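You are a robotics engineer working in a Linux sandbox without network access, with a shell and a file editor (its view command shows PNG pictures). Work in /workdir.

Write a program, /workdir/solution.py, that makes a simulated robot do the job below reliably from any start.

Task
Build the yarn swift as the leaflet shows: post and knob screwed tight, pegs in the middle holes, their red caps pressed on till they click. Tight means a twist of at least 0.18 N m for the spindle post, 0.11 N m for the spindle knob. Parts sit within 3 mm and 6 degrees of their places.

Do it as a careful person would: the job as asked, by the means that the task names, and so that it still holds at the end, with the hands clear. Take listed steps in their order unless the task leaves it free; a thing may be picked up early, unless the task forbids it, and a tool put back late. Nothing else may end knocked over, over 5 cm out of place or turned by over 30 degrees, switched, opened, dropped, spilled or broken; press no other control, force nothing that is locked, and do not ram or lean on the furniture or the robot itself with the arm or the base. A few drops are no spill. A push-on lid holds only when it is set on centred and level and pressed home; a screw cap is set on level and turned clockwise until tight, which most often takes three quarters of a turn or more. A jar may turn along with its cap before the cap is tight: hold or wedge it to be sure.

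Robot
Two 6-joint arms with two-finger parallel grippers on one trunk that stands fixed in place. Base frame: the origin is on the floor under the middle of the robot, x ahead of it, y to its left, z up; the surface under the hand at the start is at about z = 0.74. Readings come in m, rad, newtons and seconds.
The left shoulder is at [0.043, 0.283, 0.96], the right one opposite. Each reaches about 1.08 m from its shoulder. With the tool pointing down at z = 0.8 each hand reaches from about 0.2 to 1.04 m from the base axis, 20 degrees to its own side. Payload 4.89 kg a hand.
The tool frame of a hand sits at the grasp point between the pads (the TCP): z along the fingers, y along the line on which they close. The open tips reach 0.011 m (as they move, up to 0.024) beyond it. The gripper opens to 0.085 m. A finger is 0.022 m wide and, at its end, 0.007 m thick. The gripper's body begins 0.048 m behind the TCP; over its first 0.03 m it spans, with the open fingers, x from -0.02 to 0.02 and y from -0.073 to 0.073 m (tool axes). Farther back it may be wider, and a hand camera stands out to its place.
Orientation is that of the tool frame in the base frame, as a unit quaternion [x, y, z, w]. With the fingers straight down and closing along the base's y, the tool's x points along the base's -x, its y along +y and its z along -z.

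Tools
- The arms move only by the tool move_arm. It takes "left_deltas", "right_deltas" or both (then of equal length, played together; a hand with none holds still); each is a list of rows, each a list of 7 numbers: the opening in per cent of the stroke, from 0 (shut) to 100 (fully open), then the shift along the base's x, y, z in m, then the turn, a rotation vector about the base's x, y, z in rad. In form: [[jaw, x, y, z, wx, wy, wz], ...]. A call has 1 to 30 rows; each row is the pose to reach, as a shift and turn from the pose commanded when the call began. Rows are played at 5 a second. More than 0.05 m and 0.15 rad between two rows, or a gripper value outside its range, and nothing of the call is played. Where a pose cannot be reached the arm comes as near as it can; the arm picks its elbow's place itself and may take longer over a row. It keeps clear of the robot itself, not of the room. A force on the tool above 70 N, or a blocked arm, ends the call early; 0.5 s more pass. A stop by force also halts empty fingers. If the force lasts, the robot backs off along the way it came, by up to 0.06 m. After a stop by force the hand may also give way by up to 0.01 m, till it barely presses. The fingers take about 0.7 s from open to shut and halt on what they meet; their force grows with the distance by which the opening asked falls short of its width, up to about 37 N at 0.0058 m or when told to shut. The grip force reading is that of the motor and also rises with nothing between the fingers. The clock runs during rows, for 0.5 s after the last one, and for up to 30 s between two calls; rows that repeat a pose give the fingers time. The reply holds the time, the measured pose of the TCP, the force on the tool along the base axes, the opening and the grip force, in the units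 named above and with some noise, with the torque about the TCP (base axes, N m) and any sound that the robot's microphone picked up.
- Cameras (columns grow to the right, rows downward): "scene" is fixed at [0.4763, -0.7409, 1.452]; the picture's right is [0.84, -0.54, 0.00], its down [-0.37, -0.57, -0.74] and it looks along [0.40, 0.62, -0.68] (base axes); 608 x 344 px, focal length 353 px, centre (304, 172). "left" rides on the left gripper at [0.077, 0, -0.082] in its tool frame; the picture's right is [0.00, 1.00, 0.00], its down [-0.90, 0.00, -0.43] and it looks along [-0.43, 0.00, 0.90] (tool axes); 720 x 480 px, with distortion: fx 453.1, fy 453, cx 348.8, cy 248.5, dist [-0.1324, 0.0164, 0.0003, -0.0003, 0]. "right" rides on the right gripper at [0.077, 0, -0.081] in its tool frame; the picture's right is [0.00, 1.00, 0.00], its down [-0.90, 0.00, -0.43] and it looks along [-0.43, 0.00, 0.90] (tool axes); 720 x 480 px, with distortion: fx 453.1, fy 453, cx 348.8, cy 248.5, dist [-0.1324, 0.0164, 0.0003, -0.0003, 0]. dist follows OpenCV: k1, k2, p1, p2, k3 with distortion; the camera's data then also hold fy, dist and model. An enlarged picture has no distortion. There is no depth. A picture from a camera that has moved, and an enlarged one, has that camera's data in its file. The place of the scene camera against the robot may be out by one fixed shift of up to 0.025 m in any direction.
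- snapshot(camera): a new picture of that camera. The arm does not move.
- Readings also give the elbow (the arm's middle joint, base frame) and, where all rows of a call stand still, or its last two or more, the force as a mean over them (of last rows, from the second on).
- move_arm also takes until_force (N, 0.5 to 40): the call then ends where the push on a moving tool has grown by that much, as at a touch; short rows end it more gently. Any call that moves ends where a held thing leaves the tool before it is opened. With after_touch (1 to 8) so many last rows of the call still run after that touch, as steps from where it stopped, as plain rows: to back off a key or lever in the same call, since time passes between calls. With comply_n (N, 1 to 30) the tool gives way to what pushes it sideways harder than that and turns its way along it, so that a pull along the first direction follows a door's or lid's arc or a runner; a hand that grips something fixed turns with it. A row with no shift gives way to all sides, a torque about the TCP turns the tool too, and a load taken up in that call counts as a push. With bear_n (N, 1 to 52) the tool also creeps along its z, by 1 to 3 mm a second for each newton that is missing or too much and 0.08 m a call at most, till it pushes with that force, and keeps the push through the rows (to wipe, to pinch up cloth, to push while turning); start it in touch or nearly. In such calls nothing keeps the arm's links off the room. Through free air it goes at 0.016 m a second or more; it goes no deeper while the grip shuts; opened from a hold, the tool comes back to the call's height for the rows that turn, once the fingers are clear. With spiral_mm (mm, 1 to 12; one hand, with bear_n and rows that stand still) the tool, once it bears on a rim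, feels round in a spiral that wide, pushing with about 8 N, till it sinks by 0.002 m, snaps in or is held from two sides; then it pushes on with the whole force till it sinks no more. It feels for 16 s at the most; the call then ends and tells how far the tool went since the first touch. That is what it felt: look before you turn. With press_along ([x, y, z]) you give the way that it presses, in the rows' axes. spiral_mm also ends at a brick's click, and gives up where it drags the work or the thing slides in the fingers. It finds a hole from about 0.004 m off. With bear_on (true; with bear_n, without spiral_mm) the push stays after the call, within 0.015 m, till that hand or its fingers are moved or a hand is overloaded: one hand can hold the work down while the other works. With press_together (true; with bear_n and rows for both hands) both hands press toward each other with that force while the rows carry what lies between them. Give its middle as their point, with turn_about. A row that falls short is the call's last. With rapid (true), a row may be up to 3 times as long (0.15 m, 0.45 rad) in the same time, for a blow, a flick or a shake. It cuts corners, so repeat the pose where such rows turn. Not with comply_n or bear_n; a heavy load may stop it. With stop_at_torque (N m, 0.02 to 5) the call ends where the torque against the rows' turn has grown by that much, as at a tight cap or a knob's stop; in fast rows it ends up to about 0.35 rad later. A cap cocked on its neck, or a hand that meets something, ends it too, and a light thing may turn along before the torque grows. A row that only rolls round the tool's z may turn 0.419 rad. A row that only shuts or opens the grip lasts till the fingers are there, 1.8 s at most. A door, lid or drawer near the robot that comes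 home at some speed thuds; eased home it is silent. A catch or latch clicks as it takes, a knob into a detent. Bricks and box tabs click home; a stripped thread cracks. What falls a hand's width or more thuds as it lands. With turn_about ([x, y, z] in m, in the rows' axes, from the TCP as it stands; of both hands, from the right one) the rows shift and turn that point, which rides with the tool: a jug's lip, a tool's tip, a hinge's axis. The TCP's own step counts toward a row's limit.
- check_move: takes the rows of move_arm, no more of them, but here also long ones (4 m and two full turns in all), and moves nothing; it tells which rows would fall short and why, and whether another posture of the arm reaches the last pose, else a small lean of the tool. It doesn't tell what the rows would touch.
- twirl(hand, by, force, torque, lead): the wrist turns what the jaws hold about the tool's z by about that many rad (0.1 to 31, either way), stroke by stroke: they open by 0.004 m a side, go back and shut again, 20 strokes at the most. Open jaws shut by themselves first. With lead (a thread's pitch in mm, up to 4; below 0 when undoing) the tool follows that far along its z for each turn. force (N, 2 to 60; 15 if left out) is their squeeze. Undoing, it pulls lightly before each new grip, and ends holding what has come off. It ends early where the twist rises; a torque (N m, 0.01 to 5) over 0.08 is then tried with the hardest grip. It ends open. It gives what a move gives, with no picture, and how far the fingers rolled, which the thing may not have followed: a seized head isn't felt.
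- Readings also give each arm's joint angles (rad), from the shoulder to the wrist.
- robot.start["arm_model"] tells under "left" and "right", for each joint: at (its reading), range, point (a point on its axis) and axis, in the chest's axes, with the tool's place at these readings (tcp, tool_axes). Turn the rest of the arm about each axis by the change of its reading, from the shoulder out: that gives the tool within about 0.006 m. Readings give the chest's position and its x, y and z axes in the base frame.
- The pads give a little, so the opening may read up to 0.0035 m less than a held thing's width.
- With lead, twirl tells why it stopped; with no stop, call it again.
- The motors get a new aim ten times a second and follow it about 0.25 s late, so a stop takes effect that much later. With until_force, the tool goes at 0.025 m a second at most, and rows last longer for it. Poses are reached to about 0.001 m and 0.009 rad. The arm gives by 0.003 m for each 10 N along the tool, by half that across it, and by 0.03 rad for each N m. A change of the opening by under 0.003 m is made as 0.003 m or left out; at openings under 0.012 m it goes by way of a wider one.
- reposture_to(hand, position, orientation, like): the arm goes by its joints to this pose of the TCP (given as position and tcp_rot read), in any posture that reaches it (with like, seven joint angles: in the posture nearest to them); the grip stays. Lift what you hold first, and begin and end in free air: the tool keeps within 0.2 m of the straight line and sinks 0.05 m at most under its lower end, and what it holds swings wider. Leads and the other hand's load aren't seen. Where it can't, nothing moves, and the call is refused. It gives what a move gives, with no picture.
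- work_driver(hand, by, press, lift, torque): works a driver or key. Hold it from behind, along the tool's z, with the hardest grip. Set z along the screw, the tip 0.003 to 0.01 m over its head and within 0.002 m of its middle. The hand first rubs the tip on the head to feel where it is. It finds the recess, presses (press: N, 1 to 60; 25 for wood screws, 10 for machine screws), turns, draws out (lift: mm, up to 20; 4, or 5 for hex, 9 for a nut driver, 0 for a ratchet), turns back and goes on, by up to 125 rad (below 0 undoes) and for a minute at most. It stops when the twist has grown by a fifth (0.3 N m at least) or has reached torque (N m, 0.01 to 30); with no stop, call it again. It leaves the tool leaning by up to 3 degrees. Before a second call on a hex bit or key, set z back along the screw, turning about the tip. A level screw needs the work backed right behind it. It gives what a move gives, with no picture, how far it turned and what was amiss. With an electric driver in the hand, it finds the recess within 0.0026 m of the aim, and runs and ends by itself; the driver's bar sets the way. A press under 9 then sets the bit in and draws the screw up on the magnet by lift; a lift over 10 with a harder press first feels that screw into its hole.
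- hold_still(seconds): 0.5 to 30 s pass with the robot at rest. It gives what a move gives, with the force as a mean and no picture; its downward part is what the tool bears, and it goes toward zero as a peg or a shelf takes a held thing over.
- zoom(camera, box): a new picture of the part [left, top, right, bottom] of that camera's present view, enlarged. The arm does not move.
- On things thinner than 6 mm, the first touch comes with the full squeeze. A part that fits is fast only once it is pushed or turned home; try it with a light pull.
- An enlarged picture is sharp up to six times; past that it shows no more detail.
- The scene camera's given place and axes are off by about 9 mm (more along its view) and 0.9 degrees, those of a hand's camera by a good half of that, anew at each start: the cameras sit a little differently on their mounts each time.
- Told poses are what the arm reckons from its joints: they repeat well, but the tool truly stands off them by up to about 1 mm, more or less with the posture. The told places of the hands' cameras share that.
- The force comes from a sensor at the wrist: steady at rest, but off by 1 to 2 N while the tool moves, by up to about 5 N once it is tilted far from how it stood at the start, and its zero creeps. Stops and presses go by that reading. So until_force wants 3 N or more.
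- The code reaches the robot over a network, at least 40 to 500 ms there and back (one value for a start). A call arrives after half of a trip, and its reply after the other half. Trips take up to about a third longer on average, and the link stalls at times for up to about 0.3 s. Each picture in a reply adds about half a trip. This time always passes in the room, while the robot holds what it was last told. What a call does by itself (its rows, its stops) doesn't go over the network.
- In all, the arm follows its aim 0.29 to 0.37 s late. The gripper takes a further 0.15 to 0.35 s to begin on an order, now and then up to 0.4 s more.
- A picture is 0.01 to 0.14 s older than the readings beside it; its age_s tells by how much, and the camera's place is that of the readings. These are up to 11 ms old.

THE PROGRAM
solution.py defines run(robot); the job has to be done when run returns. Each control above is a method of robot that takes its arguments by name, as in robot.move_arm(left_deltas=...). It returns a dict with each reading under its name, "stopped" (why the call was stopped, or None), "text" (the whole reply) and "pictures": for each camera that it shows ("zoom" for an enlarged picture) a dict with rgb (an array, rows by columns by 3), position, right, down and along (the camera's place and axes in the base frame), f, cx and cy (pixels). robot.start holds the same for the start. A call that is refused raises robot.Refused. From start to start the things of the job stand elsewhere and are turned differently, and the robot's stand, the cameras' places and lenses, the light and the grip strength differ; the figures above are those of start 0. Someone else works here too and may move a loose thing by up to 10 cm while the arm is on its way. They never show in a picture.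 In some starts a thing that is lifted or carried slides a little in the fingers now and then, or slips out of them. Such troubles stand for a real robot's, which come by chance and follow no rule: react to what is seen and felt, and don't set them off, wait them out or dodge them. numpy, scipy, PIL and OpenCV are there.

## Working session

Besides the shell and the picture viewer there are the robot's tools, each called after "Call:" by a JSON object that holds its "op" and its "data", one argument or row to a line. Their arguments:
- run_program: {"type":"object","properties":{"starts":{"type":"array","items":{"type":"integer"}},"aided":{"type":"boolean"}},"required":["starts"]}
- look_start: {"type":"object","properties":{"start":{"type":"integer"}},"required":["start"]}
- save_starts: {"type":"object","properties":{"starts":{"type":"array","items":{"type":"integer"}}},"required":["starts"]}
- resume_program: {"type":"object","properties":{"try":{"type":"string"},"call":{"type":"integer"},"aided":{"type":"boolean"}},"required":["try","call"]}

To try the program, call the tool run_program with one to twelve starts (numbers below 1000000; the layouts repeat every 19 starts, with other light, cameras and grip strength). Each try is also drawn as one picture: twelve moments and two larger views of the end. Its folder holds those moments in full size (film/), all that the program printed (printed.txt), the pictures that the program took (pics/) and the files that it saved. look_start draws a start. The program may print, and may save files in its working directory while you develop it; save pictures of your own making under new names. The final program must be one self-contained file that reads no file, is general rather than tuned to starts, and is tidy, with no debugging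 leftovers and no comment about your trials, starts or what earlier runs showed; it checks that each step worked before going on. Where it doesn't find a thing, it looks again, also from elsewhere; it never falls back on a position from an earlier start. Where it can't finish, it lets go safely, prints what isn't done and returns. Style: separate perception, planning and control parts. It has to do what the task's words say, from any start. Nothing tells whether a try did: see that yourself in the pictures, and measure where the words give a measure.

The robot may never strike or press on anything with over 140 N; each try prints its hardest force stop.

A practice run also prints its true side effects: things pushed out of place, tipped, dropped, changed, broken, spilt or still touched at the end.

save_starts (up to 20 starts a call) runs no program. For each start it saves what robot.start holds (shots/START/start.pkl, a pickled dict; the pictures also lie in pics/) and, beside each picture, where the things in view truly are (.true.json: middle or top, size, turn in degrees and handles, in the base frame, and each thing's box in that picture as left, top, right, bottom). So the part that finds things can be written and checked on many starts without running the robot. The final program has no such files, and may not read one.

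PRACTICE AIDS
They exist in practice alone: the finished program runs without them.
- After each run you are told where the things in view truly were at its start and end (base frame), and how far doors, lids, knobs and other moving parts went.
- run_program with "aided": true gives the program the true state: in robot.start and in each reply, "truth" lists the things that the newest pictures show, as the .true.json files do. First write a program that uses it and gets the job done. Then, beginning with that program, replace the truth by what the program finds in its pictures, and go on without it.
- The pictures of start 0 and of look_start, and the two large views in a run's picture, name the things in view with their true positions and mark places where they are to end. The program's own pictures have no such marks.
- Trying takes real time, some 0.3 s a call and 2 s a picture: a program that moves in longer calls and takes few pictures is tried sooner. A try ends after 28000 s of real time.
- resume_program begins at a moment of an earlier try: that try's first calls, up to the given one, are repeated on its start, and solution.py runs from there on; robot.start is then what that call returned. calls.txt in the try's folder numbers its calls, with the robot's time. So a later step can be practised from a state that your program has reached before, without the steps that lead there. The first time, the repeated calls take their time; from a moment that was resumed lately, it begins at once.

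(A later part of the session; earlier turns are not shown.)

```bash
cd /workdir; python3 - <<'E'
import re,glob,numpy as np
num=r'(-?[\d.]+)'
np.set_printoptions(suppress=True,precision=2,linewidth=200)
for run in sorted(glob.glob(f'/workdir/runs/050_start*'),key=lambda r:int(r.split('start')[1]))[:6]:
    L=[l for l in open(run+'/log.txt') if ' X' in l[:8]]; trials=[]
    for l in L:
        if 'X trial' in l: trials.append([l])
        elif trials: trials[-1].append(l)
    print(run[-8:])
    for t in trials:
        n,er,et=t[0].split()[3:6]; txt=''.join(t)
        if n!='0': continue
        rs=np.array([float(x) for x in re.findall(r' r *'+num+' t',txt)])
        hs=np.array([float(x) for x in re.findall(r' h *'+num,txt)])
        z=np.array([float(x) for x in re.findall(r'h *-?[\d.]+ \['+num,txt)])
        print(er,et,'r-er',rs-float(er),'dip',z-z[0])
E
python3 dev/x50.py | cut -c1-330
```

```text
0_start0
-0.9 0 r-er [0.27 0.19 0.41 0.41 0.87 0.78 0.38 0.45 0.5 ] dip [ 0.  -0.1  0.1  0.  -1.7 -2.8  1.3  2.5 -0.2]
0 0.8 r-er [ 0.42  0.24  0.1  -0.08  0.28  0.15  0.28  0.19 -0.08] dip [ 0.   0.   0.3  0.2  0.1 -0.1  0.   0.3 -0.3]
0.45 0 r-er [0.98 0.71 0.44 0.8  0.53 0.58 0.67 0.53 0.53] dip [ 0.   0.   0.1  0.3 -1.5 -0.1 -0.2  0.3 -0.3]
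0.9 0 r-er [ 0.45  0.49  0.31  0.45  0.49  0.22  0.31 -0.05 -0.18] dip [ 0.   0.   0.1  0.2 -1.5 -1.9  1.5  0.5  0.1]
0 0 r-er [0.5  0.41 0.41 0.46 0.37 0.68 0.41 0.55 0.41] dip [ 0.   0.   0.1  0.3  0.1  0.   0.   0.3 -0.3]
-0.45 0 r-er [ 0.13  0.04 -0.09  0.04  0.28  0.09  0.22  0.04  0.27] dip [ 0.   0.1  0.2  0.2 -1.6 -1.9  0.1  0.5  0. ]
0_start2
0.45 0 r-er [0.3  0.24 0.16 0.29 0.33 0.29 0.33 0.2  0.24] dip [ 0.   0.1  0.3 -0.3 -0.1  0.1  0.3  0.3 -0.4]
0 0.8 r-er [-0.77 -0.1  -0.01 -0.06 -0.06 -0.15 -0.06  0.32  0.41] dip [ 0.   0.5  0.2  0.   0.3  0.2  0.   0.2 -0.3]
0.9 0 r-er [-0.4  -0.53 -0.35 -0.49 -0.35 -0.44 -0.26 -0.35 -0.26] dip [ 0.   0.   0.1 -0.1  0.   0.1  0.3  0.1 -0.3]
-0.9 0 r-er [-0.26  0.04 -0.04 -0.04  0.18  0.19  0.22  0.13  0.08] dip [ 0.   0.5  0.2 -0.7 -1.9 -1.4 -0.6  1.  -0.1]
0 0 r-er [0.32 0.32 0.45 0.36 0.45 0.49 0.5  0.23 0.58] dip [ 0.   0.1  1.   0.3  0.6 -0.3 -0.1  0.5 -0.4]
-0.45 0 r-er [0.74 0.47 0.56 0.42 0.83 0.69 0.65 0.78 0.82] dip [ 0.  -0.1 -0.2 -0.2  0.1  0.3  0.5  0.4 -0.4]
0_start3
0 0 r-er [ 0.28 -0.39 -0.46 -0.15 -0.19  0.04  0.12  0.26  0.19] dip [ 0.   0.  -0.  -0.4 -2.2 -4.4 -5.3  0.1  0.1]
0.9 0 r-er [ 0.17  0.24  0.17  0.14 -0.44 -0.19  0.04 -0.03 -0.1 ] dip [ 0.   0.   0.  -0.4  0.1  0.1  0.1  0.   0. ]
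-0.9 0 r-er [ 0.18  0.12  0.05 -0.01  0.54  0.39  0.33 -0.01  0.17] dip [ 0.   0.   0.  -0.8 -1.9 -4.1 -7.4 -3.5 -0.2]
0.45 0 r-er [-0.27  0.08 -0.35 -0.2  -0.34 -0.5  -0.25 -0.2  -0.06] dip [0.  0.1 0.1 0.2 0.2 0.1 0.1 0.1 0. ]
-0.45 0 r-er [0.31 0.   0.3  0.22 0.35 0.29 0.21 0.13 0.28] dip [0.  0.1 0.1 0.1 0.1 0.  0.  0.1 0. ]
0 0.8 r-er [-0.49 -0.4  -0.25 -0.4  -0.25  0.02  0.18  0.53 -0.35] dip [ 0.  -0.1  0.  -1.2 -2.2 -4.4 -7.8 -3.5 -0.1]
0_start5
-0.9 0 r-er [-0.04 -0.08  0.1   0.19  0.64  0.37  0.83  0.67  0.58] dip [ 0.   0.5 -0.1 -0.1 -2.5 -5.   2.9  0.1 -0.4]
0 0 r-er [0.18 0.19 0.05 0.26 0.22 0.28 0.33 0.16 0.45] dip [ 0.   0.8 -0.1 -0.1  0.1  0.1  0.9  0.7 -0.5]
0.45 0 r-er [ 0.25  0.03  0.11 -0.08  0.03 -0.07  0.01  0.04  0.16] dip [ 0.   0.9  0.3  0.2  0.1  0.3  0.7  0.9 -0.2]
0.9 0 r-er [ 0.17  0.39  0.44  0.14  0.29  0.06  0.24  0.1  -0.26] dip [ 0.   0.9  0.2 -0.6 -2.1 -0.9 -0.4  0.2 -0.6]
0 0.8 r-er [0.71 0.53 0.9  0.67 0.62 0.39 0.59 0.54 0.54] dip [ 0.   0.5  0.1 -0.6  0.2  0.1  0.7  0.5 -0.1]
-0.45 0 r-er [0.75 0.5  0.68 0.59 0.58 0.5  0.62 0.44 0.59] dip [ 0.   0.5  0.   0.2  0.2  0.1  0.7  0.6 -0.6]
0_start6
-0.45 0 r-er [-0.5  -0.31 -0.45 -0.24 -0.13 -0.01  0.26  0.29  0.19] dip [ 0.   0.   0.1 -1.2 -3.  -5.2  2.8  0.1  0. ]
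0.45 0 r-er [0.44 0.44 0.15 0.26 0.26 0.22 0.33 0.33 0.16] dip [ 0.   0.7  0.4 -0.7 -0.1  0.   0.1  0.2 -0.2]
-0.9 0 r-er [-0.05 -0.03 -0.16  0.05  0.    0.05  0.36 -0.06  0.31] dip [ 0.   0.6 -0.1 -1.  -3.2 -5.   2.9  0.1  0.1]
0 0.8 r-er [-0.23 -0.23 -0.33 -0.36 -0.2  -0.13  0.06 -0.08 -0.2 ] dip [ 0.   0.2 -0.2  0.3 -0.1  0.   0.9  0.1 -0.1]
0 0 r-er [-0.32 -0.23 -0.41 -0.41 -0.41 -0.37 -0.41 -0.49 -0.56] dip [ 0.   0.1 -0.1  0.3 -0.1 -0.2  0.9 -0.1 -0.1]
0.9 0 r-er [ 0.26  0.24  0.34  0.43  0.14  0.12 -0.05  0.07  0.03] dip [ 0.   0.5 -0.4 -1.1 -3.  -0.7 -0.6 -0.3 -0.6]
0_start7
0 0.8 r-er [ 0.05 -0.09  0.01 -0.27  0.06  0.19  0.09 -0.08  0.25] dip [ 0.   0.1 -0.1  0.1  0.1  0.   0.2  0.2 -0.2]
0.45 0 r-er [ 0.06 -0.26 -0.31 -0.04 -0.31 -0.14 -0.04  0.05 -0.12] dip [ 0.   0.7  0.2  0.5  0.1  0.   0.2  0.2 -0.3]
0 0 r-er [0.21 0.08 0.3  0.35 0.35 0.44 0.4  0.54 0.3 ] dip [ 0.   0.8  0.3  0.5  0.2 -0.  -0.   0.8 -0.1]
0.9 0 r-er [ 0.    0.09  0.09  0.14  0.18  0.   -0.17  0.   -0.12] dip [ 0.   0.3 -0.2 -0.2 -0.2 -0.4 -0.2  0.1 -0.3]
-0.9 0 r-er [0.41 0.42 0.42 0.38 0.38 0.5  0.48 0.52 0.45] dip [ 0.   0.8 -0.1  0.4  0.1  0.   0.1  0.2 -0.2]
-0.45 0 r-er [0.35 0.43 0.56 0.35 0.25 0.61 0.49 0.38 0.56] dip [ 0.   0.8 -0.   0.5  0.2 -0.   0.2  0.2 -0.1]
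0 step  (-0.3 t0: -2.8) (0.1 t0.8: -0.3) (1.0 t0: -1.5) (1.3 t0: -1.9) (0.5 t0: -0.3) (-0.4 t0: -1.9)
   cont  -0.1/-0.1 -0.2/-0.3 -0.4/-0.7 -0.4/+0.3 -0.5/-0.3!!T
2 step  (0.7 t0: -0.4) (-0.1 t0.8: -0.3) (0.5 t0: -0.3) (-0.8 t0: -1.9) (0.4 t0: -0.4) (0.2 t0: -0.4)
   cont  +0.6/+0.2!! -0.4/-0.5!! -0.2/-0.5!! +0.2/+0.2!! +0.4/-0.0!! -0.1/-0.7!! +0.5/+0.5!! -0.3/-0.2!! -0.3/-0.1!! +0.1/+0.1!! -0.6/-0.6!! -0.2/-0.7!! -0.0/+0.1!! -0.1/-0.4^^ -1.0/-0.6!! -0.1/+0.3!! -0.2/-0.7 -1.4/-0.6^^ -0.2/+0.0 -0.4/-0.7 -0.5/-0.9 +0.5/-0.3 +0.1/+0.0 -0.4/-0.4
3 step  (-0.2 t0: -5.3) (0.8 t0: -0.4) (-0.7 t0: -7.4) (0.1 t0: 0.0) (-0.2 t0: 0.0) (-0.2 t0.8: -7.8)
   cont  -0.3/-0.2 +0.3/+0.2 +0.1/-0.1 -0.9/-0.5!! +0.4/+0.4 +0.2/+0.2 -0.8/-0.3 +0.0/+0.2 -0.2/-0.2 -0.2/+0.2 +0.6/+0.3 +0.1/+0.6 -0.1/-0.2 +1.3/+0.6 +0.2/+0.4 +0.5/+0.2 +1.8/+0.8 -0.1/+0.1 -0.2/+0.2 +0.6/+0.6 -0.2/-0.1 -0.9/-0.4
5 step  (-0.6 t0: -5.0) (0.2 t0: -0.5) (0.4 t0: -0.2) (1.1 t0: -2.1) (0.6 t0.8: -0.6) (0.1 t0: -0.6)
   cont  +0.8/+0.6 -0.2/-0.0 -0.6/-0.3!!T
6 step  (-0.7 t0: -5.2) (0.7 t0: -0.7) (-0.9 t0: -5.0) (-0.3 t0.8: -0.2) (-0.4 t0: -0.2) (1.2 t0: -3.0)
   cont  -0.5/-0.4!!T
7 step  (-0.0 t0.8: -0.2) (0.2 t0: -0.3) (0.4 t0: -0.1) (1.0 t0: -0.4) (-0.5 t0: -0.2) (-0.0 t0: -0.1)
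   cont  +0.4/-0.1!! -0.1/-0.1!! -0.8/-0.0!!T
8 step  (0.4 t0: -0.2) (0.3 t0: -0.1) (1.0 t0: -4.5) (0.8 t0: -3.5) (0.2 t0.8: -0.1) (-0.2 t0: -0.2)
   cont  +0.4/+0.5 +0.1/+0.1 -0.0/-0.1 +0.2/+0.4 -0.2/+0.2 -0.4/+0.6!! +0.7/+0.9 +0.9/+0.5 +0.3/+0.3 +0.7/+1.3!! +0.3/+0.2 +0.1/+0.1 +1.2/+0.6 +0.3/+0.2 +0.3/+0.2 +0.7/+0.7 +0.5/+0.2 -0.2/-0.3!! +0.9/+0.7!! +0.5/+0.2!! -0.6/-0.5!! +0.6/+0.7!! +0.6/+0.3!! +0.6/+0.6!!
9 step  (0.6 t0: -2.3) (1.0 t0: -3.1) (-0.4 t0: -0.1) (0.0 t0: -0.4) (0.4 t0: -0.2) (-0.0 t0.8: -0.4)
   cont  -0.1/-0.1 +0.5/+0.3 -0.1/+0.4 -0.4/+0.2!! -0.1/+0.2 -0.1/-0.3 -1.0/+0.1!! +1.3/+0.6 +0.7/+0.7 +0.4/+0.3 +1.3/+0.7^^ +0.2/+0.3 +0.3/-0.0 +0.5/+0.5 +0.3/+0.0 +0.1/-0.0 +0.6/+0.3 +0.5/+0.3 +0.4/+0.1 +1.1/+0.4 -0.3/+0.0 +0.1/-0.3
10 step  (-0.3 t0: -0.1) (0.1 t0.8: -0.1) (-0.8 t0: -6.9) (0.0 t0: 0.0) (0.9 t0: -3.2) (0.3 t0: 0.0)
   cont  +0.1/+0.3 -0.1/-0.4 +0.4/+0.1 +0.3/-0.1 -0.0/+0.0 +0.7/+0.4 +0.3/+0.6 -0.3/-0.3 +0.7/+0.4 -0.4/-0.3 +0.2/-0.3 +0.9/+0.5 +0.2/+0.2 -0.3/+0.0 +0.8/+0.4 +0.3/+0.1 -0.2/-0.3 -0.1/-0.1 -0.1/-0.1 +0.0/-0.1 +0.2/+0.1 +0.3/+0.0 -0.5/-0.3!!
11 step  (0.0 t0.8: -0.4) (-0.1 t0: -0.5) (0.9 t0: -2.4) (-0.7 t0: -0.6) (0.2 t0: -0.6) (0.7 t0: -0.5)
   cont  -0.1/-0.4^^ -0.2/-0.5 -0.0/-0.0!! +0.1/-0.1!! -0.9/-0.1!! +0.4/-0.1 -0.4/+0.4!!T
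12 step  (1.3 t0: -3.0) (-0.9 t0: -4.5) (0.6 t0: 0.0) (0.3 t0: -0.1) (0.4 t0.8: 0.0) (-0.1 t0: -0.1)
   cont  +0.2/-0.2 -0.3/-0.7 -0.4/-0.4 +0.3/+0.0 -0.2/-0.4 -0.0/-0.4 +1.1/+0.3 -0.4/+0.0 -0.5/-0.7 +0.5/+0.3 -0.3/-0.2 -0.6/-0.7 +0.4/+0.1 -0.2/-0.4 -0.1/-0.1 +0.4/+0.0^^ -0.3/-0.2 -0.2/-0.3 +0.7/-0.1 -0.4/-0.1 -0.4/-0.3 -0.2/-0.2 -0.2/-0.3 -0.8/-0.7
15 step  (-0.1 t0: 0.0) (0.6 t0: -0.1) (0.9 t0: -1.4) (-0.8 t0: -4.6) (-0.1 t0.8: 0.0) (0.2 t0: -0.4)
   cont  +0.5/-0.0 -0.6/-0.5!! +0.0/+0.7 +0.2/-0.0 -0.3/-0.4 +0.6/+0.5 -0.1/-0.3 -0.1/+0.3 +0.9/+0.6 +0.6/+0.2 +0.4/+0.1 +1.1/+0.6 -0.2/-0.2 -0.7/-0.2 +0.3/+0.7 +0.3/+0.1 +0.4/+0.2 +0.6/+0.6 -0.2/+0.2 +0.1/-0.0 +0.5/+0.3 +0.2/-0.2 -0.6/-0.2
-0.45 62 18.0 1.0
0 61 10.0 2.0
0.45 58 11.0 2.0
-1.25 1 0.0 1.0
-1.00 2 1.0 0.0
-0.75 11 4.0 0.0
-0.50 28 12.0 0.0
-0.25 41 6.0 2.0
0.00 41 8.0 1.0
0.25 30 3.0 0.0
0.50 18 3.0 0.0
0.75 7 2.0 0.0
1.00 1 0.0 1.0
1.25 1 0.0 0.0
```

```bash
cd /workdir; nproc; grep -h "X  in" runs/050_*/log.txt | wc -l; grep "X  in.*STOP" runs/050_*/log.txt | cut -c1-200; python3 - <<'E'
import re,glob,numpy as np
num=r'(-?[\d.]+)'
np.set_printoptions(suppress=True,precision=2,linewidth=200)
R=[];T=[];H=[];F=[]
for run in sorted(glob.glob(f'/workdir/runs/050_start*'),key=lambda r:int(r.split('start')[1])):
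    L=[l for l in open(run+'/log.txt') if ' X' in l[:8]]; trials=[]
    for l in L:
        if 'X trial' in l: trials.append([l])
        elif trials: trials[-1].append(l)
    for t in trials:
        n,er,et=t[0].split()[3:6]; txt=''.join(t)
        if n!='0': continue
        rs=np.array([float(x) for x in re.findall(r' r *'+num+' t',txt)])
        ts=np.array([float(x) for x in re.findall(r' t *'+num+' h',txt)])
        hs=np.array([float(x) for x in re.findall(r' h *'+num,txt)])
        z=np.array([float(x) for x in re.findall(r'h *-?[\d.]+ \['+num,txt)])
        f=np.array([np.fromstring(l[l.rindex('[')+1:l.rindex(']')],sep=' ') for l in t if 'X  step' in l])
        if (z-z[0]).min()>-.7: R.append(rs-float(er)); T.append(ts-float(et)); H.append(hs-[21,16.5,15,13.5,12,10,7,4,1]); F.append(f[:,2]-f[0,2])
        else: print('dip',(z-z[0])[1:],f[:,2]-f[0,2])
for A in R,T,H:
    A=np.array(A); print(A.shape,'mean',A.mean(0),'sd',A.std(0),'\n diff sd',np.diff(A).std(0),'vs mean(1:4)',(A-A[:,1:4].mean(1,keepdims=True)).std(0))
print(np.array(F).mean(0),np.array(F).std(0))
E
```

```text
2
181
runs/050_start11/log.txt:792 X  in r-0.09 t 1.87 h  5.4 [-1.9 -0.3 1.6 -17.2] [-1.4 -0.6 1.4 -18.5] s0.43 [0.3 0.2 1.7] STOP
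runs/050_start15/log.txt:911 X  in r 0.34 t 0.63 h  2.9 [0.2 0.4 -1.0 2.8] [0.2 0.4 -1.0 2.4] s0.81 [ 0.8  0.  -0.9] STOP
runs/050_start2/log.txt:907 X  in r-0.07 t 0.23 h  4.8 [-2.1 -2.4 -0.7 2.5] [-2.0 -2.7 -2.0 1.3] s0.36 [-1.3 -1.2  1.1] STOP
runs/050_start8/log.txt:751 X  in r 0.63 t-0.05 h  3.4 [-0.2 0.7 1.9 -2.0] [0.8 2.9 1.3 -0.0] s0.70 [ 0.4 -0.3 -0.1] STOP
runs/050_start9/log.txt:788 X  in r 0.24 t 0.30 h  5.3 [1.6 -5.2 -0.0 0.3] [-1.8 -3.9 0.1 0.1] s0.38 [1.  0.2 2.1] STOP
runs/050_start9/log.txt:841 X  in r 0.05 t 0.44 h  4.1 [-0.3 -5.5 -0.1 2.3] [-0.4 -5.8 -0.1 2.5] s0.77 [0.7 1.1 0.4] STOP
dip [-0.1  0.1  0.  -1.7 -2.8  1.3  2.5 -0.2] [0.  0.2 0.4 0.7 0.9 1.7 0.7 0.2]
dip [ 0.   0.1  0.3 -1.5 -0.1 -0.2  0.3 -0.3] [ 0.  -0.2  0.   0.3  0.1  0.3  0.4  0. ]
dip [ 0.   0.1  0.2 -1.5 -1.9  1.5  0.5  0.1] [ 0.  -0.3  0.3  0.3  0.4  0.8 -0.1  0.3]
dip [ 0.1  0.2  0.2 -1.6 -1.9  0.1  0.5  0. ] [ 0.  -0.1 -0.2  0.3  0.1  0.2  0.   0.4]
dip [ 0.5  0.2 -0.7 -1.9 -1.4 -0.6  1.  -0.1] [0.  0.2 0.9 0.5 0.5 0.7 0.1 0.3]
dip [ 0.  -0.  -0.4 -2.2 -4.4 -5.3  0.1  0.1] [ 0.  -0.1  0.4  0.4  0.6  0.7  0.   0. ]
dip [ 0.   0.  -0.8 -1.9 -4.1 -7.4 -3.5 -0.2] [0.  0.2 0.5 0.3 0.1 0.6 1.8 0. ]
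dip [-0.1  0.  -1.2 -2.2 -4.4 -7.8 -3.5 -0.1] [ 0.  -0.6 -0.2  0.   0.1  0.4  1.  -0.9]
dip [ 0.5 -0.1 -0.1 -2.5 -5.   2.9  0.1 -0.4] [0.  0.  0.5 0.3 0.6 0.4 0.5 0.2]
dip [ 0.9  0.2 -0.6 -2.1 -0.9 -0.4  0.2 -0.6] [0.  0.  0.1 0.6 0.6 0.7 0.6 0.1]
dip [ 0.   0.1 -1.2 -3.  -5.2  2.8  0.1  0. ] [0.  0.8 1.  0.9 1.1 0.8 1.1 1.1]
dip [ 0.7  0.4 -0.7 -0.1  0.   0.1  0.2 -0.2] [ 0.  -1.  -0.6 -0.4 -0.8 -1.6 -0.2 -0.8]
dip [ 0.6 -0.1 -1.  -3.2 -5.   2.9  0.1  0.1] [ 0.  -0.1  0.4 -0.4  0.   0.5  0.2  0.3]
dip [ 0.5 -0.4 -1.1 -3.  -0.7 -0.6 -0.3 -0.6] [ 0.   0.3  0.7  1.   0.1 -0.2 -0.9 -0.1]
dip [-0.1  0.1 -1.  -2.7 -2.2 -4.5  1.  -0.8] [0.  0.2 0.6 0.8 1.  1.3 2.8 0.9]
dip [-0.1  0.  -0.4 -2.1 -3.5 -0.1 -0.1 -0.4] [ 0.  -0.2  0.2  0.1  0.2  0.   0.2  0.3]
dip [ 0.   0.2 -0.2 -2.3  0.   0.   0.1 -0.4] [ 0.   0.1  0.2  0.6 -0.2 -0.1 -0.1 -0.1]
dip [ 0.1  0.3 -0.8 -1.8  0.  -3.1  1.5 -0.3] [0.  0.  0.7 0.3 0.5 1.  1.2 0.3]
dip [ 0.   0.  -0.2 -1.2 -3.5 -6.9 -4.3 -0.2] [ 0.  -0.3  0.5  0.6  0.5  1.1  0.7  0.2]
dip [ 0.1  0.1 -0.3 -1.8 -3.2 -1.4  0.3  0.2] [ 0.   0.4  0.6  1.1  0.6  0.6 -0.7  0.2]
dip [ 0.1  0.3 -0.2 -2.4 -0.1 -0.1  0.1 -0.6] [ 0.  -0.2 -0.3  0.2  0.1  0.1 -0.6  0.3]
dip [ 0.   0.1 -0.6 -1.7 -3.  -0.9 -0.8 -0.9] [ 0.  -0.2  0.3  0.2  0.3  0.1  0.7  0.5]
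dip [ 0.1  0.1 -0.7 -2.2 -4.5 -4.1 -3.1 -2.1] [ 0.   0.2  0.3  0.4  0.  -0.6  0.1 -0.4]
dip [ 0.   0.  -0.7 -0.7 -0.5 -1.2 -1.  -1.4] [0.  0.1 0.3 0.6 0.4 0.2 0.4 0.5]
dip [ 0.2  0.2 -0.2 -2.4 -4.6  4.2  1.3  1.3] [ 0.   0.7  1.3  0.8  0.3  0.3 -0.6 -0.3]
(47, 9) mean [0.22 0.19 0.18 0.17 0.18 0.19 0.2  0.18 0.18] sd [0.34 0.29 0.31 0.29 0.31 0.31 0.27 0.28 0.31] 
 diff sd [0.19 0.2  0.14 0.17 0.13 0.13 0.12 0.15] vs mean(1:4) [0.19 0.12 0.1  0.09 0.15 0.15 0.12 0.15 0.18]
(47, 9) mean [0.1  0.11 0.11 0.12 0.14 0.16 0.12 0.16 0.17] sd [0.35 0.34 0.33 0.33 0.34 0.33 0.28 0.3  0.32] 
 diff sd [0.2  0.14 0.18 0.15 0.13 0.17 0.19 0.17] vs mean(1:4) [0.18 0.08 0.1  0.1  0.12 0.11 0.16 0.19 0.18]
(47, 9) mean [-0.02  0.05 -0.06  0.11 -0.07 -0.08 -0.05  0.06  0.08] sd [0.29 0.26 0.36 0.28 0.38 0.33 0.32 0.35 0.24] 
 diff sd [0.33 0.42 0.44 0.5  0.23 0.31 0.39 0.31] vs mean(1:4) [0.26 0.17 0.28 0.19 0.34 0.28 0.3  0.33 0.24]
[ 0.    0.01  0.02  0.03 -0.01  0.01  0.08  0.05] [0.   0.26 0.3  0.23 0.35 0.36 0.38 0.3 ]
```

```bash
cd /workdir; cat dev/tilt.py; sed -n 1,330p src/b_perception.py
```

```text
import sys; sys.path[:0]=['/workdir','/workdir/dev']
exec(open('/workdir/dev/sv.py').read())
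def note(*a): pass
import re
for run in sorted(x.split('/')[-1] for x in glob.glob('/workdir/runs/04[89]_start*')):
    try: L=[l for l in open(f'/workdir/runs/{run}/log.txt') if l[0].isdigit()]
    except: continue
    sts=states(run); n=0
    for i,l in enumerate(L):
        if 'PICK peg seat' not in l: continue
        c0=int(l.split()[0]); later=[s for s in sts if s>c0]
        if not later: continue
        c1=later[0]; t=''.join(x for x in L if c0<int(x.split()[0])<=c1)
        low=re.findall(r'(\d+)  lowered \[(.*?)\]',t)
        if not low: continue
        n+=1; cl=int(low[-1][0]); w0=state(run,c0); w=state(run,c1); c=w.scene
        new=[s for s,s0 in zip(c.seats,w0.scene.seats) if s.part is not None and s0.part is None]
        if not new: continue
        place=c.place_of(new[0]); arms=[c.one('lower arm'),c.one('upper arm')]
        arm=min(arms,key=lambda a:abs(to_local(a.frame,place[:3,3])[1]))
        rad=place[:3,3]-c.base[:3,3]; rad[2]=0; rad/=np.linalg.norm(rad); axes=np.column_stack([rad,np.cross(UP,rad),UP])
        hub=pose(c.base[:3,3]*(1,1,0)+UP*(TABLE_Z+.075),axes)
        vs=views(run,cl-3,c1,w); res=[]
        peg=Part('peg',place).solids()+[cylinder(.03,.035,.1).placed(place)]
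        for v in (vs[0],vs[1],vs[-2]):
            f=fit_shape([v],[(SHAPES[arm.kind],inverse(hub)@arm.frame)],hub,(.7*MM,.7*MM,.3*MM,.03,.03,.03),peg if v is not vs[0] else [],axes,reach=2.5*MM)
            p=to_world(f.frame@inverse(hub),place[:3,3])-place[:3,3]; ch=change_between(hub,f.frame)
            res.append('z%5.1f roll%4.0f r%5.1f t%5.1f (%.2f)'%(p[2]*1000,ch[3:]@rad*1000,p@rad*1000,p@axes[:,1]*1000,f.support))
        flag=' '.join(k for k in('thud','LEVEL','TROUBLE') if k in t)
        print(run[:3]+run[9:],n,arm.kind[0],low[-1][1].split()[-1],' | '.join(res),flag,flush=True)


# ======================================================================================
# Perception
# ======================================================================================

OFF_TABLE, TABLE, RED, BRASS, DARK_WOOD, LIGHT_WOOD, WHITE, GREY, OTHER = range(9)


class View:
    """One picture with its camera; mount corrects the camera's told place and axes."""

    def __init__(self, picture, mount=np.zeros(6), fingers=()):
        self.rgb = picture["rgb"]
        self.fingers = list(fingers)
        self.focal = np.array([picture["f"], picture.get("fy", picture["f"])])
        self.centre = np.array([picture["cx"], picture["cy"]])
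        self.size = np.array(self.rgb.shape[1::-1])
        self.lens = np.zeros(5) if picture.get("dist") is None else np.array(picture["dist"])
        left, _, right = np.linalg.svd(np.column_stack([picture[k] for k in ("right", "down", "along")]))
        self.told = pose(picture["position"], left @ right)
        self.mount_on(mount)
        self._tensors, self._materials = {}, None

    def mount_on(self, mount):
        self.frame = self.told @ pose(mount[:3], Rotation.from_rotvec(mount[3:6]).as_matrix())
        self.eye = self.frame[:3, 3]

    def project(self, points):
        local = to_local(self.frame, points)
        depth = np.maximum(local[..., 2], 0.01)
        x, y = np.clip(local[..., 0] / depth, -1.4, 1.4), np.clip(local[..., 1] / depth, -1.4, 1.4)
        k1, k2, p1, p2, k3 = self.lens
        r2 = x * x + y * y
        gain = 1 + r2 * (k1 + r2 * (k2 + r2 * k3))
        bent = np.stack([x * gain + 2 * p1 * x * y + p2 * (r2 + 2 * x * x),
                         y * gain + 2 * p2 * x * y + p1 * (r2 + 2 * y * y)], -1)
        return bent * self.focal + self.centre

    def pixels_per_metre(self, points):
        return self.focal[0] / np.maximum(to_local(self.frame, points)[..., 2], 0.01)

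    def sees(self, points, solids=(), margin=-0.4 * MM, finger_margin=2 * MM):
        pixels = self.project(points)
        seen = ((pixels > 4) & (pixels < self.size - 5)).all(-1) & (to_local(self.frame, points)[..., 2] > 0.03)
        for solid, grown in [(s, finger_margin) for s in self.fingers] + [(s, margin) for s in solids]:
            seen[seen] = ~solid.hides(self.eye, points[seen], grown)
        return seen

    def colours(self, blur):
        """Redness, blueness and brightness, as logarithms: light and shade only shift them."""
        logs = np.log(cv2.GaussianBlur(self.rgb.astype(np.float32), (0, 0), blur) + 8)
        return np.dstack([logs[..., 0] - logs[..., 1], logs[..., 2] - logs[..., 1], logs[..., 1]])

    def edge_strength(self, pixels, normals, blur=1.0):
        """How fast the colour changes along the normals, scaled to the height of a step."""
        blur = max(1.0, round(float(blur) * 2) / 2)
        if blur not in self._tensors:
            colours = self.colours(blur) * np.float32([2.0, 1.3, 0.6])
            dx, dy = (cv2.Sobel(colours, cv2.CV_32F, i, 1 - i) * (blur + 1) / 4 for i in (1, 0))
            self._tensors[blur] = np.dstack([(dx * dx).sum(2), (dx * dy).sum(2), (dy * dy).sum(2)])
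        pixels = pixels.astype(np.float32)
        tensor = cv2.remap(self._tensors[blur], pixels[..., 0], pixels[..., 1], cv2.INTER_LINEAR)
        nx, ny = normals[:, :1], normals[:, 1:]
        across = tensor[..., 0] * nx * nx + 2 * tensor[..., 1] * nx * ny + tensor[..., 2] * ny * ny
        along = tensor[..., 0] + tensor[..., 2] - across
        return np.sqrt(np.maximum(across - along, 0))

    def materials(self):
        """Label each pixel by its colour against the table's; only the table top is labelled."""
        if self._materials is None:
            colours = self.colours(0.8)
            green = (colours[..., 0] + colours[..., 1] < -0.22) & (colours[..., 1] < -0.05) & (colours[..., 0] < 0)
            labels = np.full(green.shape, OFF_TABLE, np.uint8)
            if green.mean() > 0.03:
                labels[:] = OTHER
                red, blue, light = np.moveaxis(colours - np.median(colours[green], 0), -1, 0)
                labels[(red > 0.11) & (light > -0.15)] = LIGHT_WOOD
                labels[(red > 0.1) & (red < 0.28) & (blue > 0.05) & (light <= -0.15)] = GREY
                labels[(red > 0.05) & (red < 0.26) & (blue > 0.13) & (light > 0.05)] = WHITE
                labels[(red > 0.33) & (red + blue > 0.2) & (light < 0.08)] = DARK_WOOD
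                labels[(red > 0.25) & (blue < -0.45)] = BRASS
                labels[red > 0.68] = RED
                labels[(np.abs(red) < 0.1) & (np.abs(blue) < 0.12)] = TABLE
                labels[~convex_cover(labels == TABLE, 3000)] = OFF_TABLE
            self._materials = labels
        return self._materials


def convex_cover(mask, least_area):
    """The convex hull of all large patches of a mask."""
    opened = cv2.morphologyEx(mask.astype(np.uint8), cv2.MORPH_OPEN, np.ones((5, 5), np.uint8))
    contours, _ = cv2.findContours(opened, cv2.RETR_EXTERNAL, cv2.CHAIN_APPROX_SIMPLE)
    large = [contour for contour in contours if cv2.contourArea(contour) > least_area]
    cover = np.zeros(mask.shape, np.uint8)
    if large:
        cv2.fillConvexPoly(cover, cv2.convexHull(np.concatenate(large)), 1)
    return cover > 0


# --------------------------------------------------------------------------------------
# Fitting a shape's edges to pictures
# --------------------------------------------------------------------------------------

def circle_samples(x, z, radius, spacing):
    angles = np.linspace(0, 2 * np.pi, int(np.clip(2 * np.pi * radius / spacing, 20, 64)), endpoint=False)
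    outward = np.column_stack([np.cos(angles), np.sin(angles), np.zeros_like(angles)])
    return outward * radius + (x, 0, z), np.cross(UP, outward), outward


def line_samples(start, end, spacing):
    length = np.linalg.norm(end - start)
    count = int(np.ceil(length / spacing))
    shares = (np.arange(count) + 0.5) / count
    return start + shares[:, None] * (end - start), np.tile((end - start) / length, (count, 1))


def profile_samples(profile, eye, spacing):
    """The contour of a turned surface as it is seen from the eye."""
    closed = np.vstack([[0, profile[0, 1]], profile, [0, profile[-1, 1]]])
    steps = np.diff(closed, axis=0)
    normals = np.column_stack([steps[:, 1], -steps[:, 0]])
    samples = []
    for i, (radius, z) in enumerate(profile):
        points, tangents, outward = circle_samples(0, z, radius, spacing)
        facing = [((eye - points) * (outward * n[0] + UP * n[1])).sum(1) > 0 for n in normals[i:i + 2]]
        samples.append((points[facing[0] != facing[1]], tangents[facing[0] != facing[1]]))
    for (r0, z0), (r1, z1), (out, up) in zip(profile, profile[1:], normals[1:]):
        cosine = (out * r0 + up * (z0 - eye[2])) / (out * np.hypot(*eye[:2]) + 1e-12)
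        if abs(cosine) < 1 and z1 - z0 > 1.5 * MM:
            for side in (-1, 1):
                outward = heading(np.arctan2(eye[1], eye[0]) + side * np.arccos(cosine))
                samples.append(line_samples(outward * r0 + UP * z0, outward * r1 + UP * z1, spacing))
    return samples


def visible_edges(view, members, frame, obstacles):
    """Points on the visible edges of shapes that sit at fixed offsets from a frame.

    Gives the points in that frame, their pixels and the edges' normals in the picture.
    """
    own, points, tangents, owners = [], [], [], []
    for shape, offset in members:
        eye = to_local(frame @ offset, view.eye)
        spacing = max(1.2 * MM, 2.5 * np.linalg.norm(eye) / view.focal[0])
        samples = [(-1, line_samples(start, end, 3 * spacing)) for start, end in shape.lines]
        samples += [(-1, circle_samples(*rim, spacing)) for rim in shape.rims]
        for i, profile in enumerate(shape.profiles):
            samples += [(len(own) + i, sample) for sample in profile_samples(profile, eye, spacing)]
        for owner, sample in samples:
            points.append(to_world(offset, sample[0]))
            tangents.append(sample[1] @ offset[:3, :3].T)
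            owners.append(np.full(len(sample[0]), owner))
        own += [solid.placed(frame @ offset) for solid in shape.solids]
    points, tangents, owners = np.concatenate(points), np.concatenate(tangents), np.concatenate(owners)
    seen = view.sees(to_world(frame, points), obstacles)
    for i, solid in enumerate(own):
        seen &= (owners == i) | ~solid.hides(view.eye, to_world(frame, points), -0.3 * MM)
    points, tangents = points[seen], tangents[seen]
    pixels = view.project(to_world(frame, points))
    along = view.project(to_world(frame, points + tangents * MM)) - pixels
    normals = along[:, ::-1] * (1, -1) / (np.linalg.norm(along, axis=1, keepdims=True) + 1e-9)
    return points, pixels, normals


EDGE_FLOOR = 0.07


def match_edges(view, pixels, normals, reach):
    """The offset in pixels of the best edge along each normal, and whether there is one."""
    steps = np.linspace(-1, 1, int(np.clip(4 * reach.max(), 9, 61)))
    offsets = reach[:, None] * steps
    strength = view.edge_strength(pixels[:, None] + normals[:, None] * offsets[..., None], normals,
                                  np.median(reach) / 8)
    peaks = (strength[:, 1:-1] >= strength[:, :-2]) & (strength[:, 1:-1] >= strength[:, 2:])
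    merit = peaks * np.minimum(strength[:, 1:-1], 0.6) * np.exp(-0.7 * steps[1:-1] ** 2)
    rows, best = np.arange(len(pixels)), merit.argmax(1) + 1
    before, at, after = (strength[rows, best + k] for k in (-1, 0, 1))
    fraction = 0.5 * (before - after) / np.minimum(before - 2 * at + after, -1e-9)
    found = (merit.max(1) > 0) & (at > EDGE_FLOOR)
    return reach * (steps[best] + np.clip(fraction, -1, 1) * (steps[1] - steps[0])), found


@dataclass
class Fit:
    frame: np.ndarray
    support: float      # share of the visible edges that the pictures confirm
    count: int

    def beats(self, other, margin):
        """Tell whether this fit is better than another, and not just because less of it is in view."""
        return (self.support > other.support + margin
                and self.count * (self.support - 0.3) > other.count * (other.support - 0.3))


def search_shift(views, members, frame, obstacles, directions, reach, grid=25):
    """Shift a frame within a plane to where the pictures show its edges best; also give the score."""
    steps = np.linspace(-reach, reach, grid)
    shifts = np.array(list(itertools.product(steps, steps))) @ directions
    total, count = np.zeros(len(shifts)), 1
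    for view in views:
        points, _, normals = visible_edges(view, members, frame, obstacles)
        if len(points):
            thin = slice(None, None, len(points) // 250 + 1)
            world = to_world(frame, points[thin])
            blur = np.median(view.pixels_per_metre(world)) * (steps[1] - steps[0]) * 0.6
            strength = view.edge_strength(view.project(world[:, None] + shifts), normals[thin], blur)
            total, count = total + np.minimum(strength, 0.35).sum(0), count + len(world)
    return shifted(frame, shifts[total.argmax()]), total.max() / count


def fit_shape(views, members, frame, spread, obstacles=(), axes=np.eye(3), search=0.0, reach=3 * MM):
    """Fit the pose of shapes to the edges in pictures.

    spread tells how unsure the pose is: three shifts and three turns, along the given axes.
    """
    spread, prior = np.array(spread, float), frame
    free = spread > 0
    if search:
        plane = axes.T[np.argsort(-spread[:3], kind="stable")[:2]]
        frame, _ = search_shift(views, members, frame, obstacles, plane, search)
    basis = np.kron(np.eye(2), axes)[:, free]
    support, count = 0.0, 0
    for reach in (reach, reach * 0.7, reach * 0.5, 1.0 * MM, 0.7 * MM, 0.7 * MM):
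        rows, errors, sizes, count = [], [], [], 0
        for view in views:
            points, pixels, normals = visible_edges(view, members, frame, obstacles)
            if len(points) < 3:
                continue
            world = to_world(frame, points)
            scale = view.pixels_per_metre(world)
            offsets, found = match_edges(view, pixels, normals, np.maximum(reach * scale, 2.0))
            slope = np.column_stack([((view.project(world + step) - pixels) * normals).sum(1) / 1e-4
                                     for step in np.eye(3) * 1e-4])
            rows.append(np.hstack([slope, np.cross(world - frame[:3, 3], slope)])[found] @ basis)
            errors.append(offsets[found])
            sizes.append(np.maximum(0.25 * reach * scale, 0.5)[found])
            count += len(points)
        if sum(map(len, errors)) < 8:
            return Fit(frame, 0.0, count)
        rows, errors, sizes = np.concatenate(rows), np.concatenate(errors), np.concatenate(sizes)
        moved = change_between(prior, frame) @ basis
        stiffness = np.diag(spread[free] ** -2.0)
        step = np.zeros(free.sum())
        for _ in range(5):
            weights = min(1, 20 / len(errors)) / (sizes ** 2 + (errors - rows @ step) ** 2)
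            weighted = rows.T * weights
            step = np.linalg.solve(weighted @ rows + stiffness, weighted @ errors - stiffness @ moved)
        frame = changed(frame, basis @ step)
        support = float((np.abs(errors - rows @ step) < 2.2 * sizes).sum() / count)
    return Fit(frame, support, count)


def fit_likeliest(views, members, guesses, directions, reach, spread, obstacles=(), axes=np.eye(3)):
    """Shift each guess to where it fits the pictures best, refine the likeliest and give the best fit."""
    scored = [search_shift(views, members, guess, obstacles, directions, reach) for guess in guesses]
    likeliest = sorted(scored, key=lambda pair: -pair[1])[:4]
    return max((fit_shape(views, members, frame, spread, obstacles, axes, reach=reach / 3) for frame, _ in likeliest),
               key=lambda fit: fit.support)


def alone(kind):
    return [(SHAPES[kind], np.eye(4))]


ON_TABLE = (5 * MM, 5 * MM, 0, 0, 0, 0.1)
PROPPED = (5 * MM, 5 * MM, 5 * MM, 0.05, 0.05, 0.1)
LEVEL = np.eye(3)[:2]


# --------------------------------------------------------------------------------------
# Searching the table
# --------------------------------------------------------------------------------------

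class TopView:
    """The materials on a level plane over the table, pooled from several views."""
    CELL = 2.5 * MM

    def __init__(self, views, obstacles=(), z=TABLE_Z + 0.016, xs=(0.45, 1.35), ys=(-0.85, 0.9)):
        grid = np.meshgrid(np.arange(*xs, self.CELL), np.arange(*ys, self.CELL), [z], indexing="ij")
        self.points = np.stack(grid, -1)[:, :, 0]
        votes = np.zeros(self.points.shape[:2] + (OTHER + 1,), np.float32)
        for view in views:
            seen = view.sees(self.points, obstacles, 3 * MM, 6 * MM)
            pixels = np.rint(view.project(self.points[seen])).astype(int)
            rays = self.points[seen] - view.eye
            steepness = (rays[:, 2] / np.linalg.norm(rays, axis=1)) ** 4
            votes[(*np.nonzero(seen), view.materials()[pixels[:, 1], pixels[:, 0]])] += steepness
        self.seen = votes.sum(2) > 0
        self.shares = votes / np.maximum(votes.sum(2, keepdims=True), 1e-6)

    def erase(self, solids, margin):
        """Take known things out of the further search."""
        for solid in solids:
            level = self.points.copy()
            level[..., 2] = np.minimum(level[..., 2], solid.frame[2, 3])
            self.shares[solid.distance(level) < margin] = 0

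    def best_place(self, materials, length, width, ring=8 * MM):
        """Where a patch of this size fills best and its surround least: score, x, y and yaw.

        Without a width the patch is a disc as wide as length.
        """
        filled = self.shares[..., list(materials)].sum(2)
        count = int(np.hypot(length, width or 0) / 2 / self.CELL + ring / self.CELL) + 2
        x, y = np.mgrid[-count:count + 1, -count:count + 1] * self.CELL
        best = (-1.0, 0.0, 0.0, 0.0)
        for yaw in np.arange(0, np.pi, width / length / 2) if width else [0.0]:
            along, across = x * np.cos(yaw) + y * np.sin(yaw), y * np.cos(yaw) - x * np.sin(yaw)
            out = np.maximum(abs(along) - length / 2, abs(across) - width / 2) if width else np.hypot(x, y) - length / 2
            inside, around = out < 0, (out > 3 * MM) & (out < 3 * MM + ring)
            kernel = inside / inside.sum() - around / around.sum()
            score = cv2.filter2D(filled, -1, kernel.astype(np.float32), borderType=cv2.BORDER_CONSTANT)
            cell = np.unravel_index(score.argmax(), score.shape)
            best = max(best, (float(score[cell]), *self.points[cell][:2], yaw))
        return best


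def find_table_edge(views):
    """The x of the table's front edge."""
    top = TopView(views, z=TABLE_Z, ys=(-0.4, 0.4))
    return float(top.points[np.argmax(top.shares[..., TABLE].mean(1) > 0.4), 0, 0])


def find_leaflet(views):
    """The leaflet as a slab that leans back from its lower edge, or None."""
    top = TopView(views, z=TABLE_Z, xs=(0.8, 1.3), ys=(-0.65, 0.65))
    covered = (top.seen & (top.shares[..., TABLE] < 0.5)).astype(np.uint8)
    broad = cv2.morphologyEx(covered, cv2.MORPH_OPEN, cv2.getStructuringElement(cv2.MORPH_ELLIPSE, (31, 31)))
    paper = convex_cover(covered & cv2.dilate(broad, np.ones((9, 9), np.uint8)), 2000)
```

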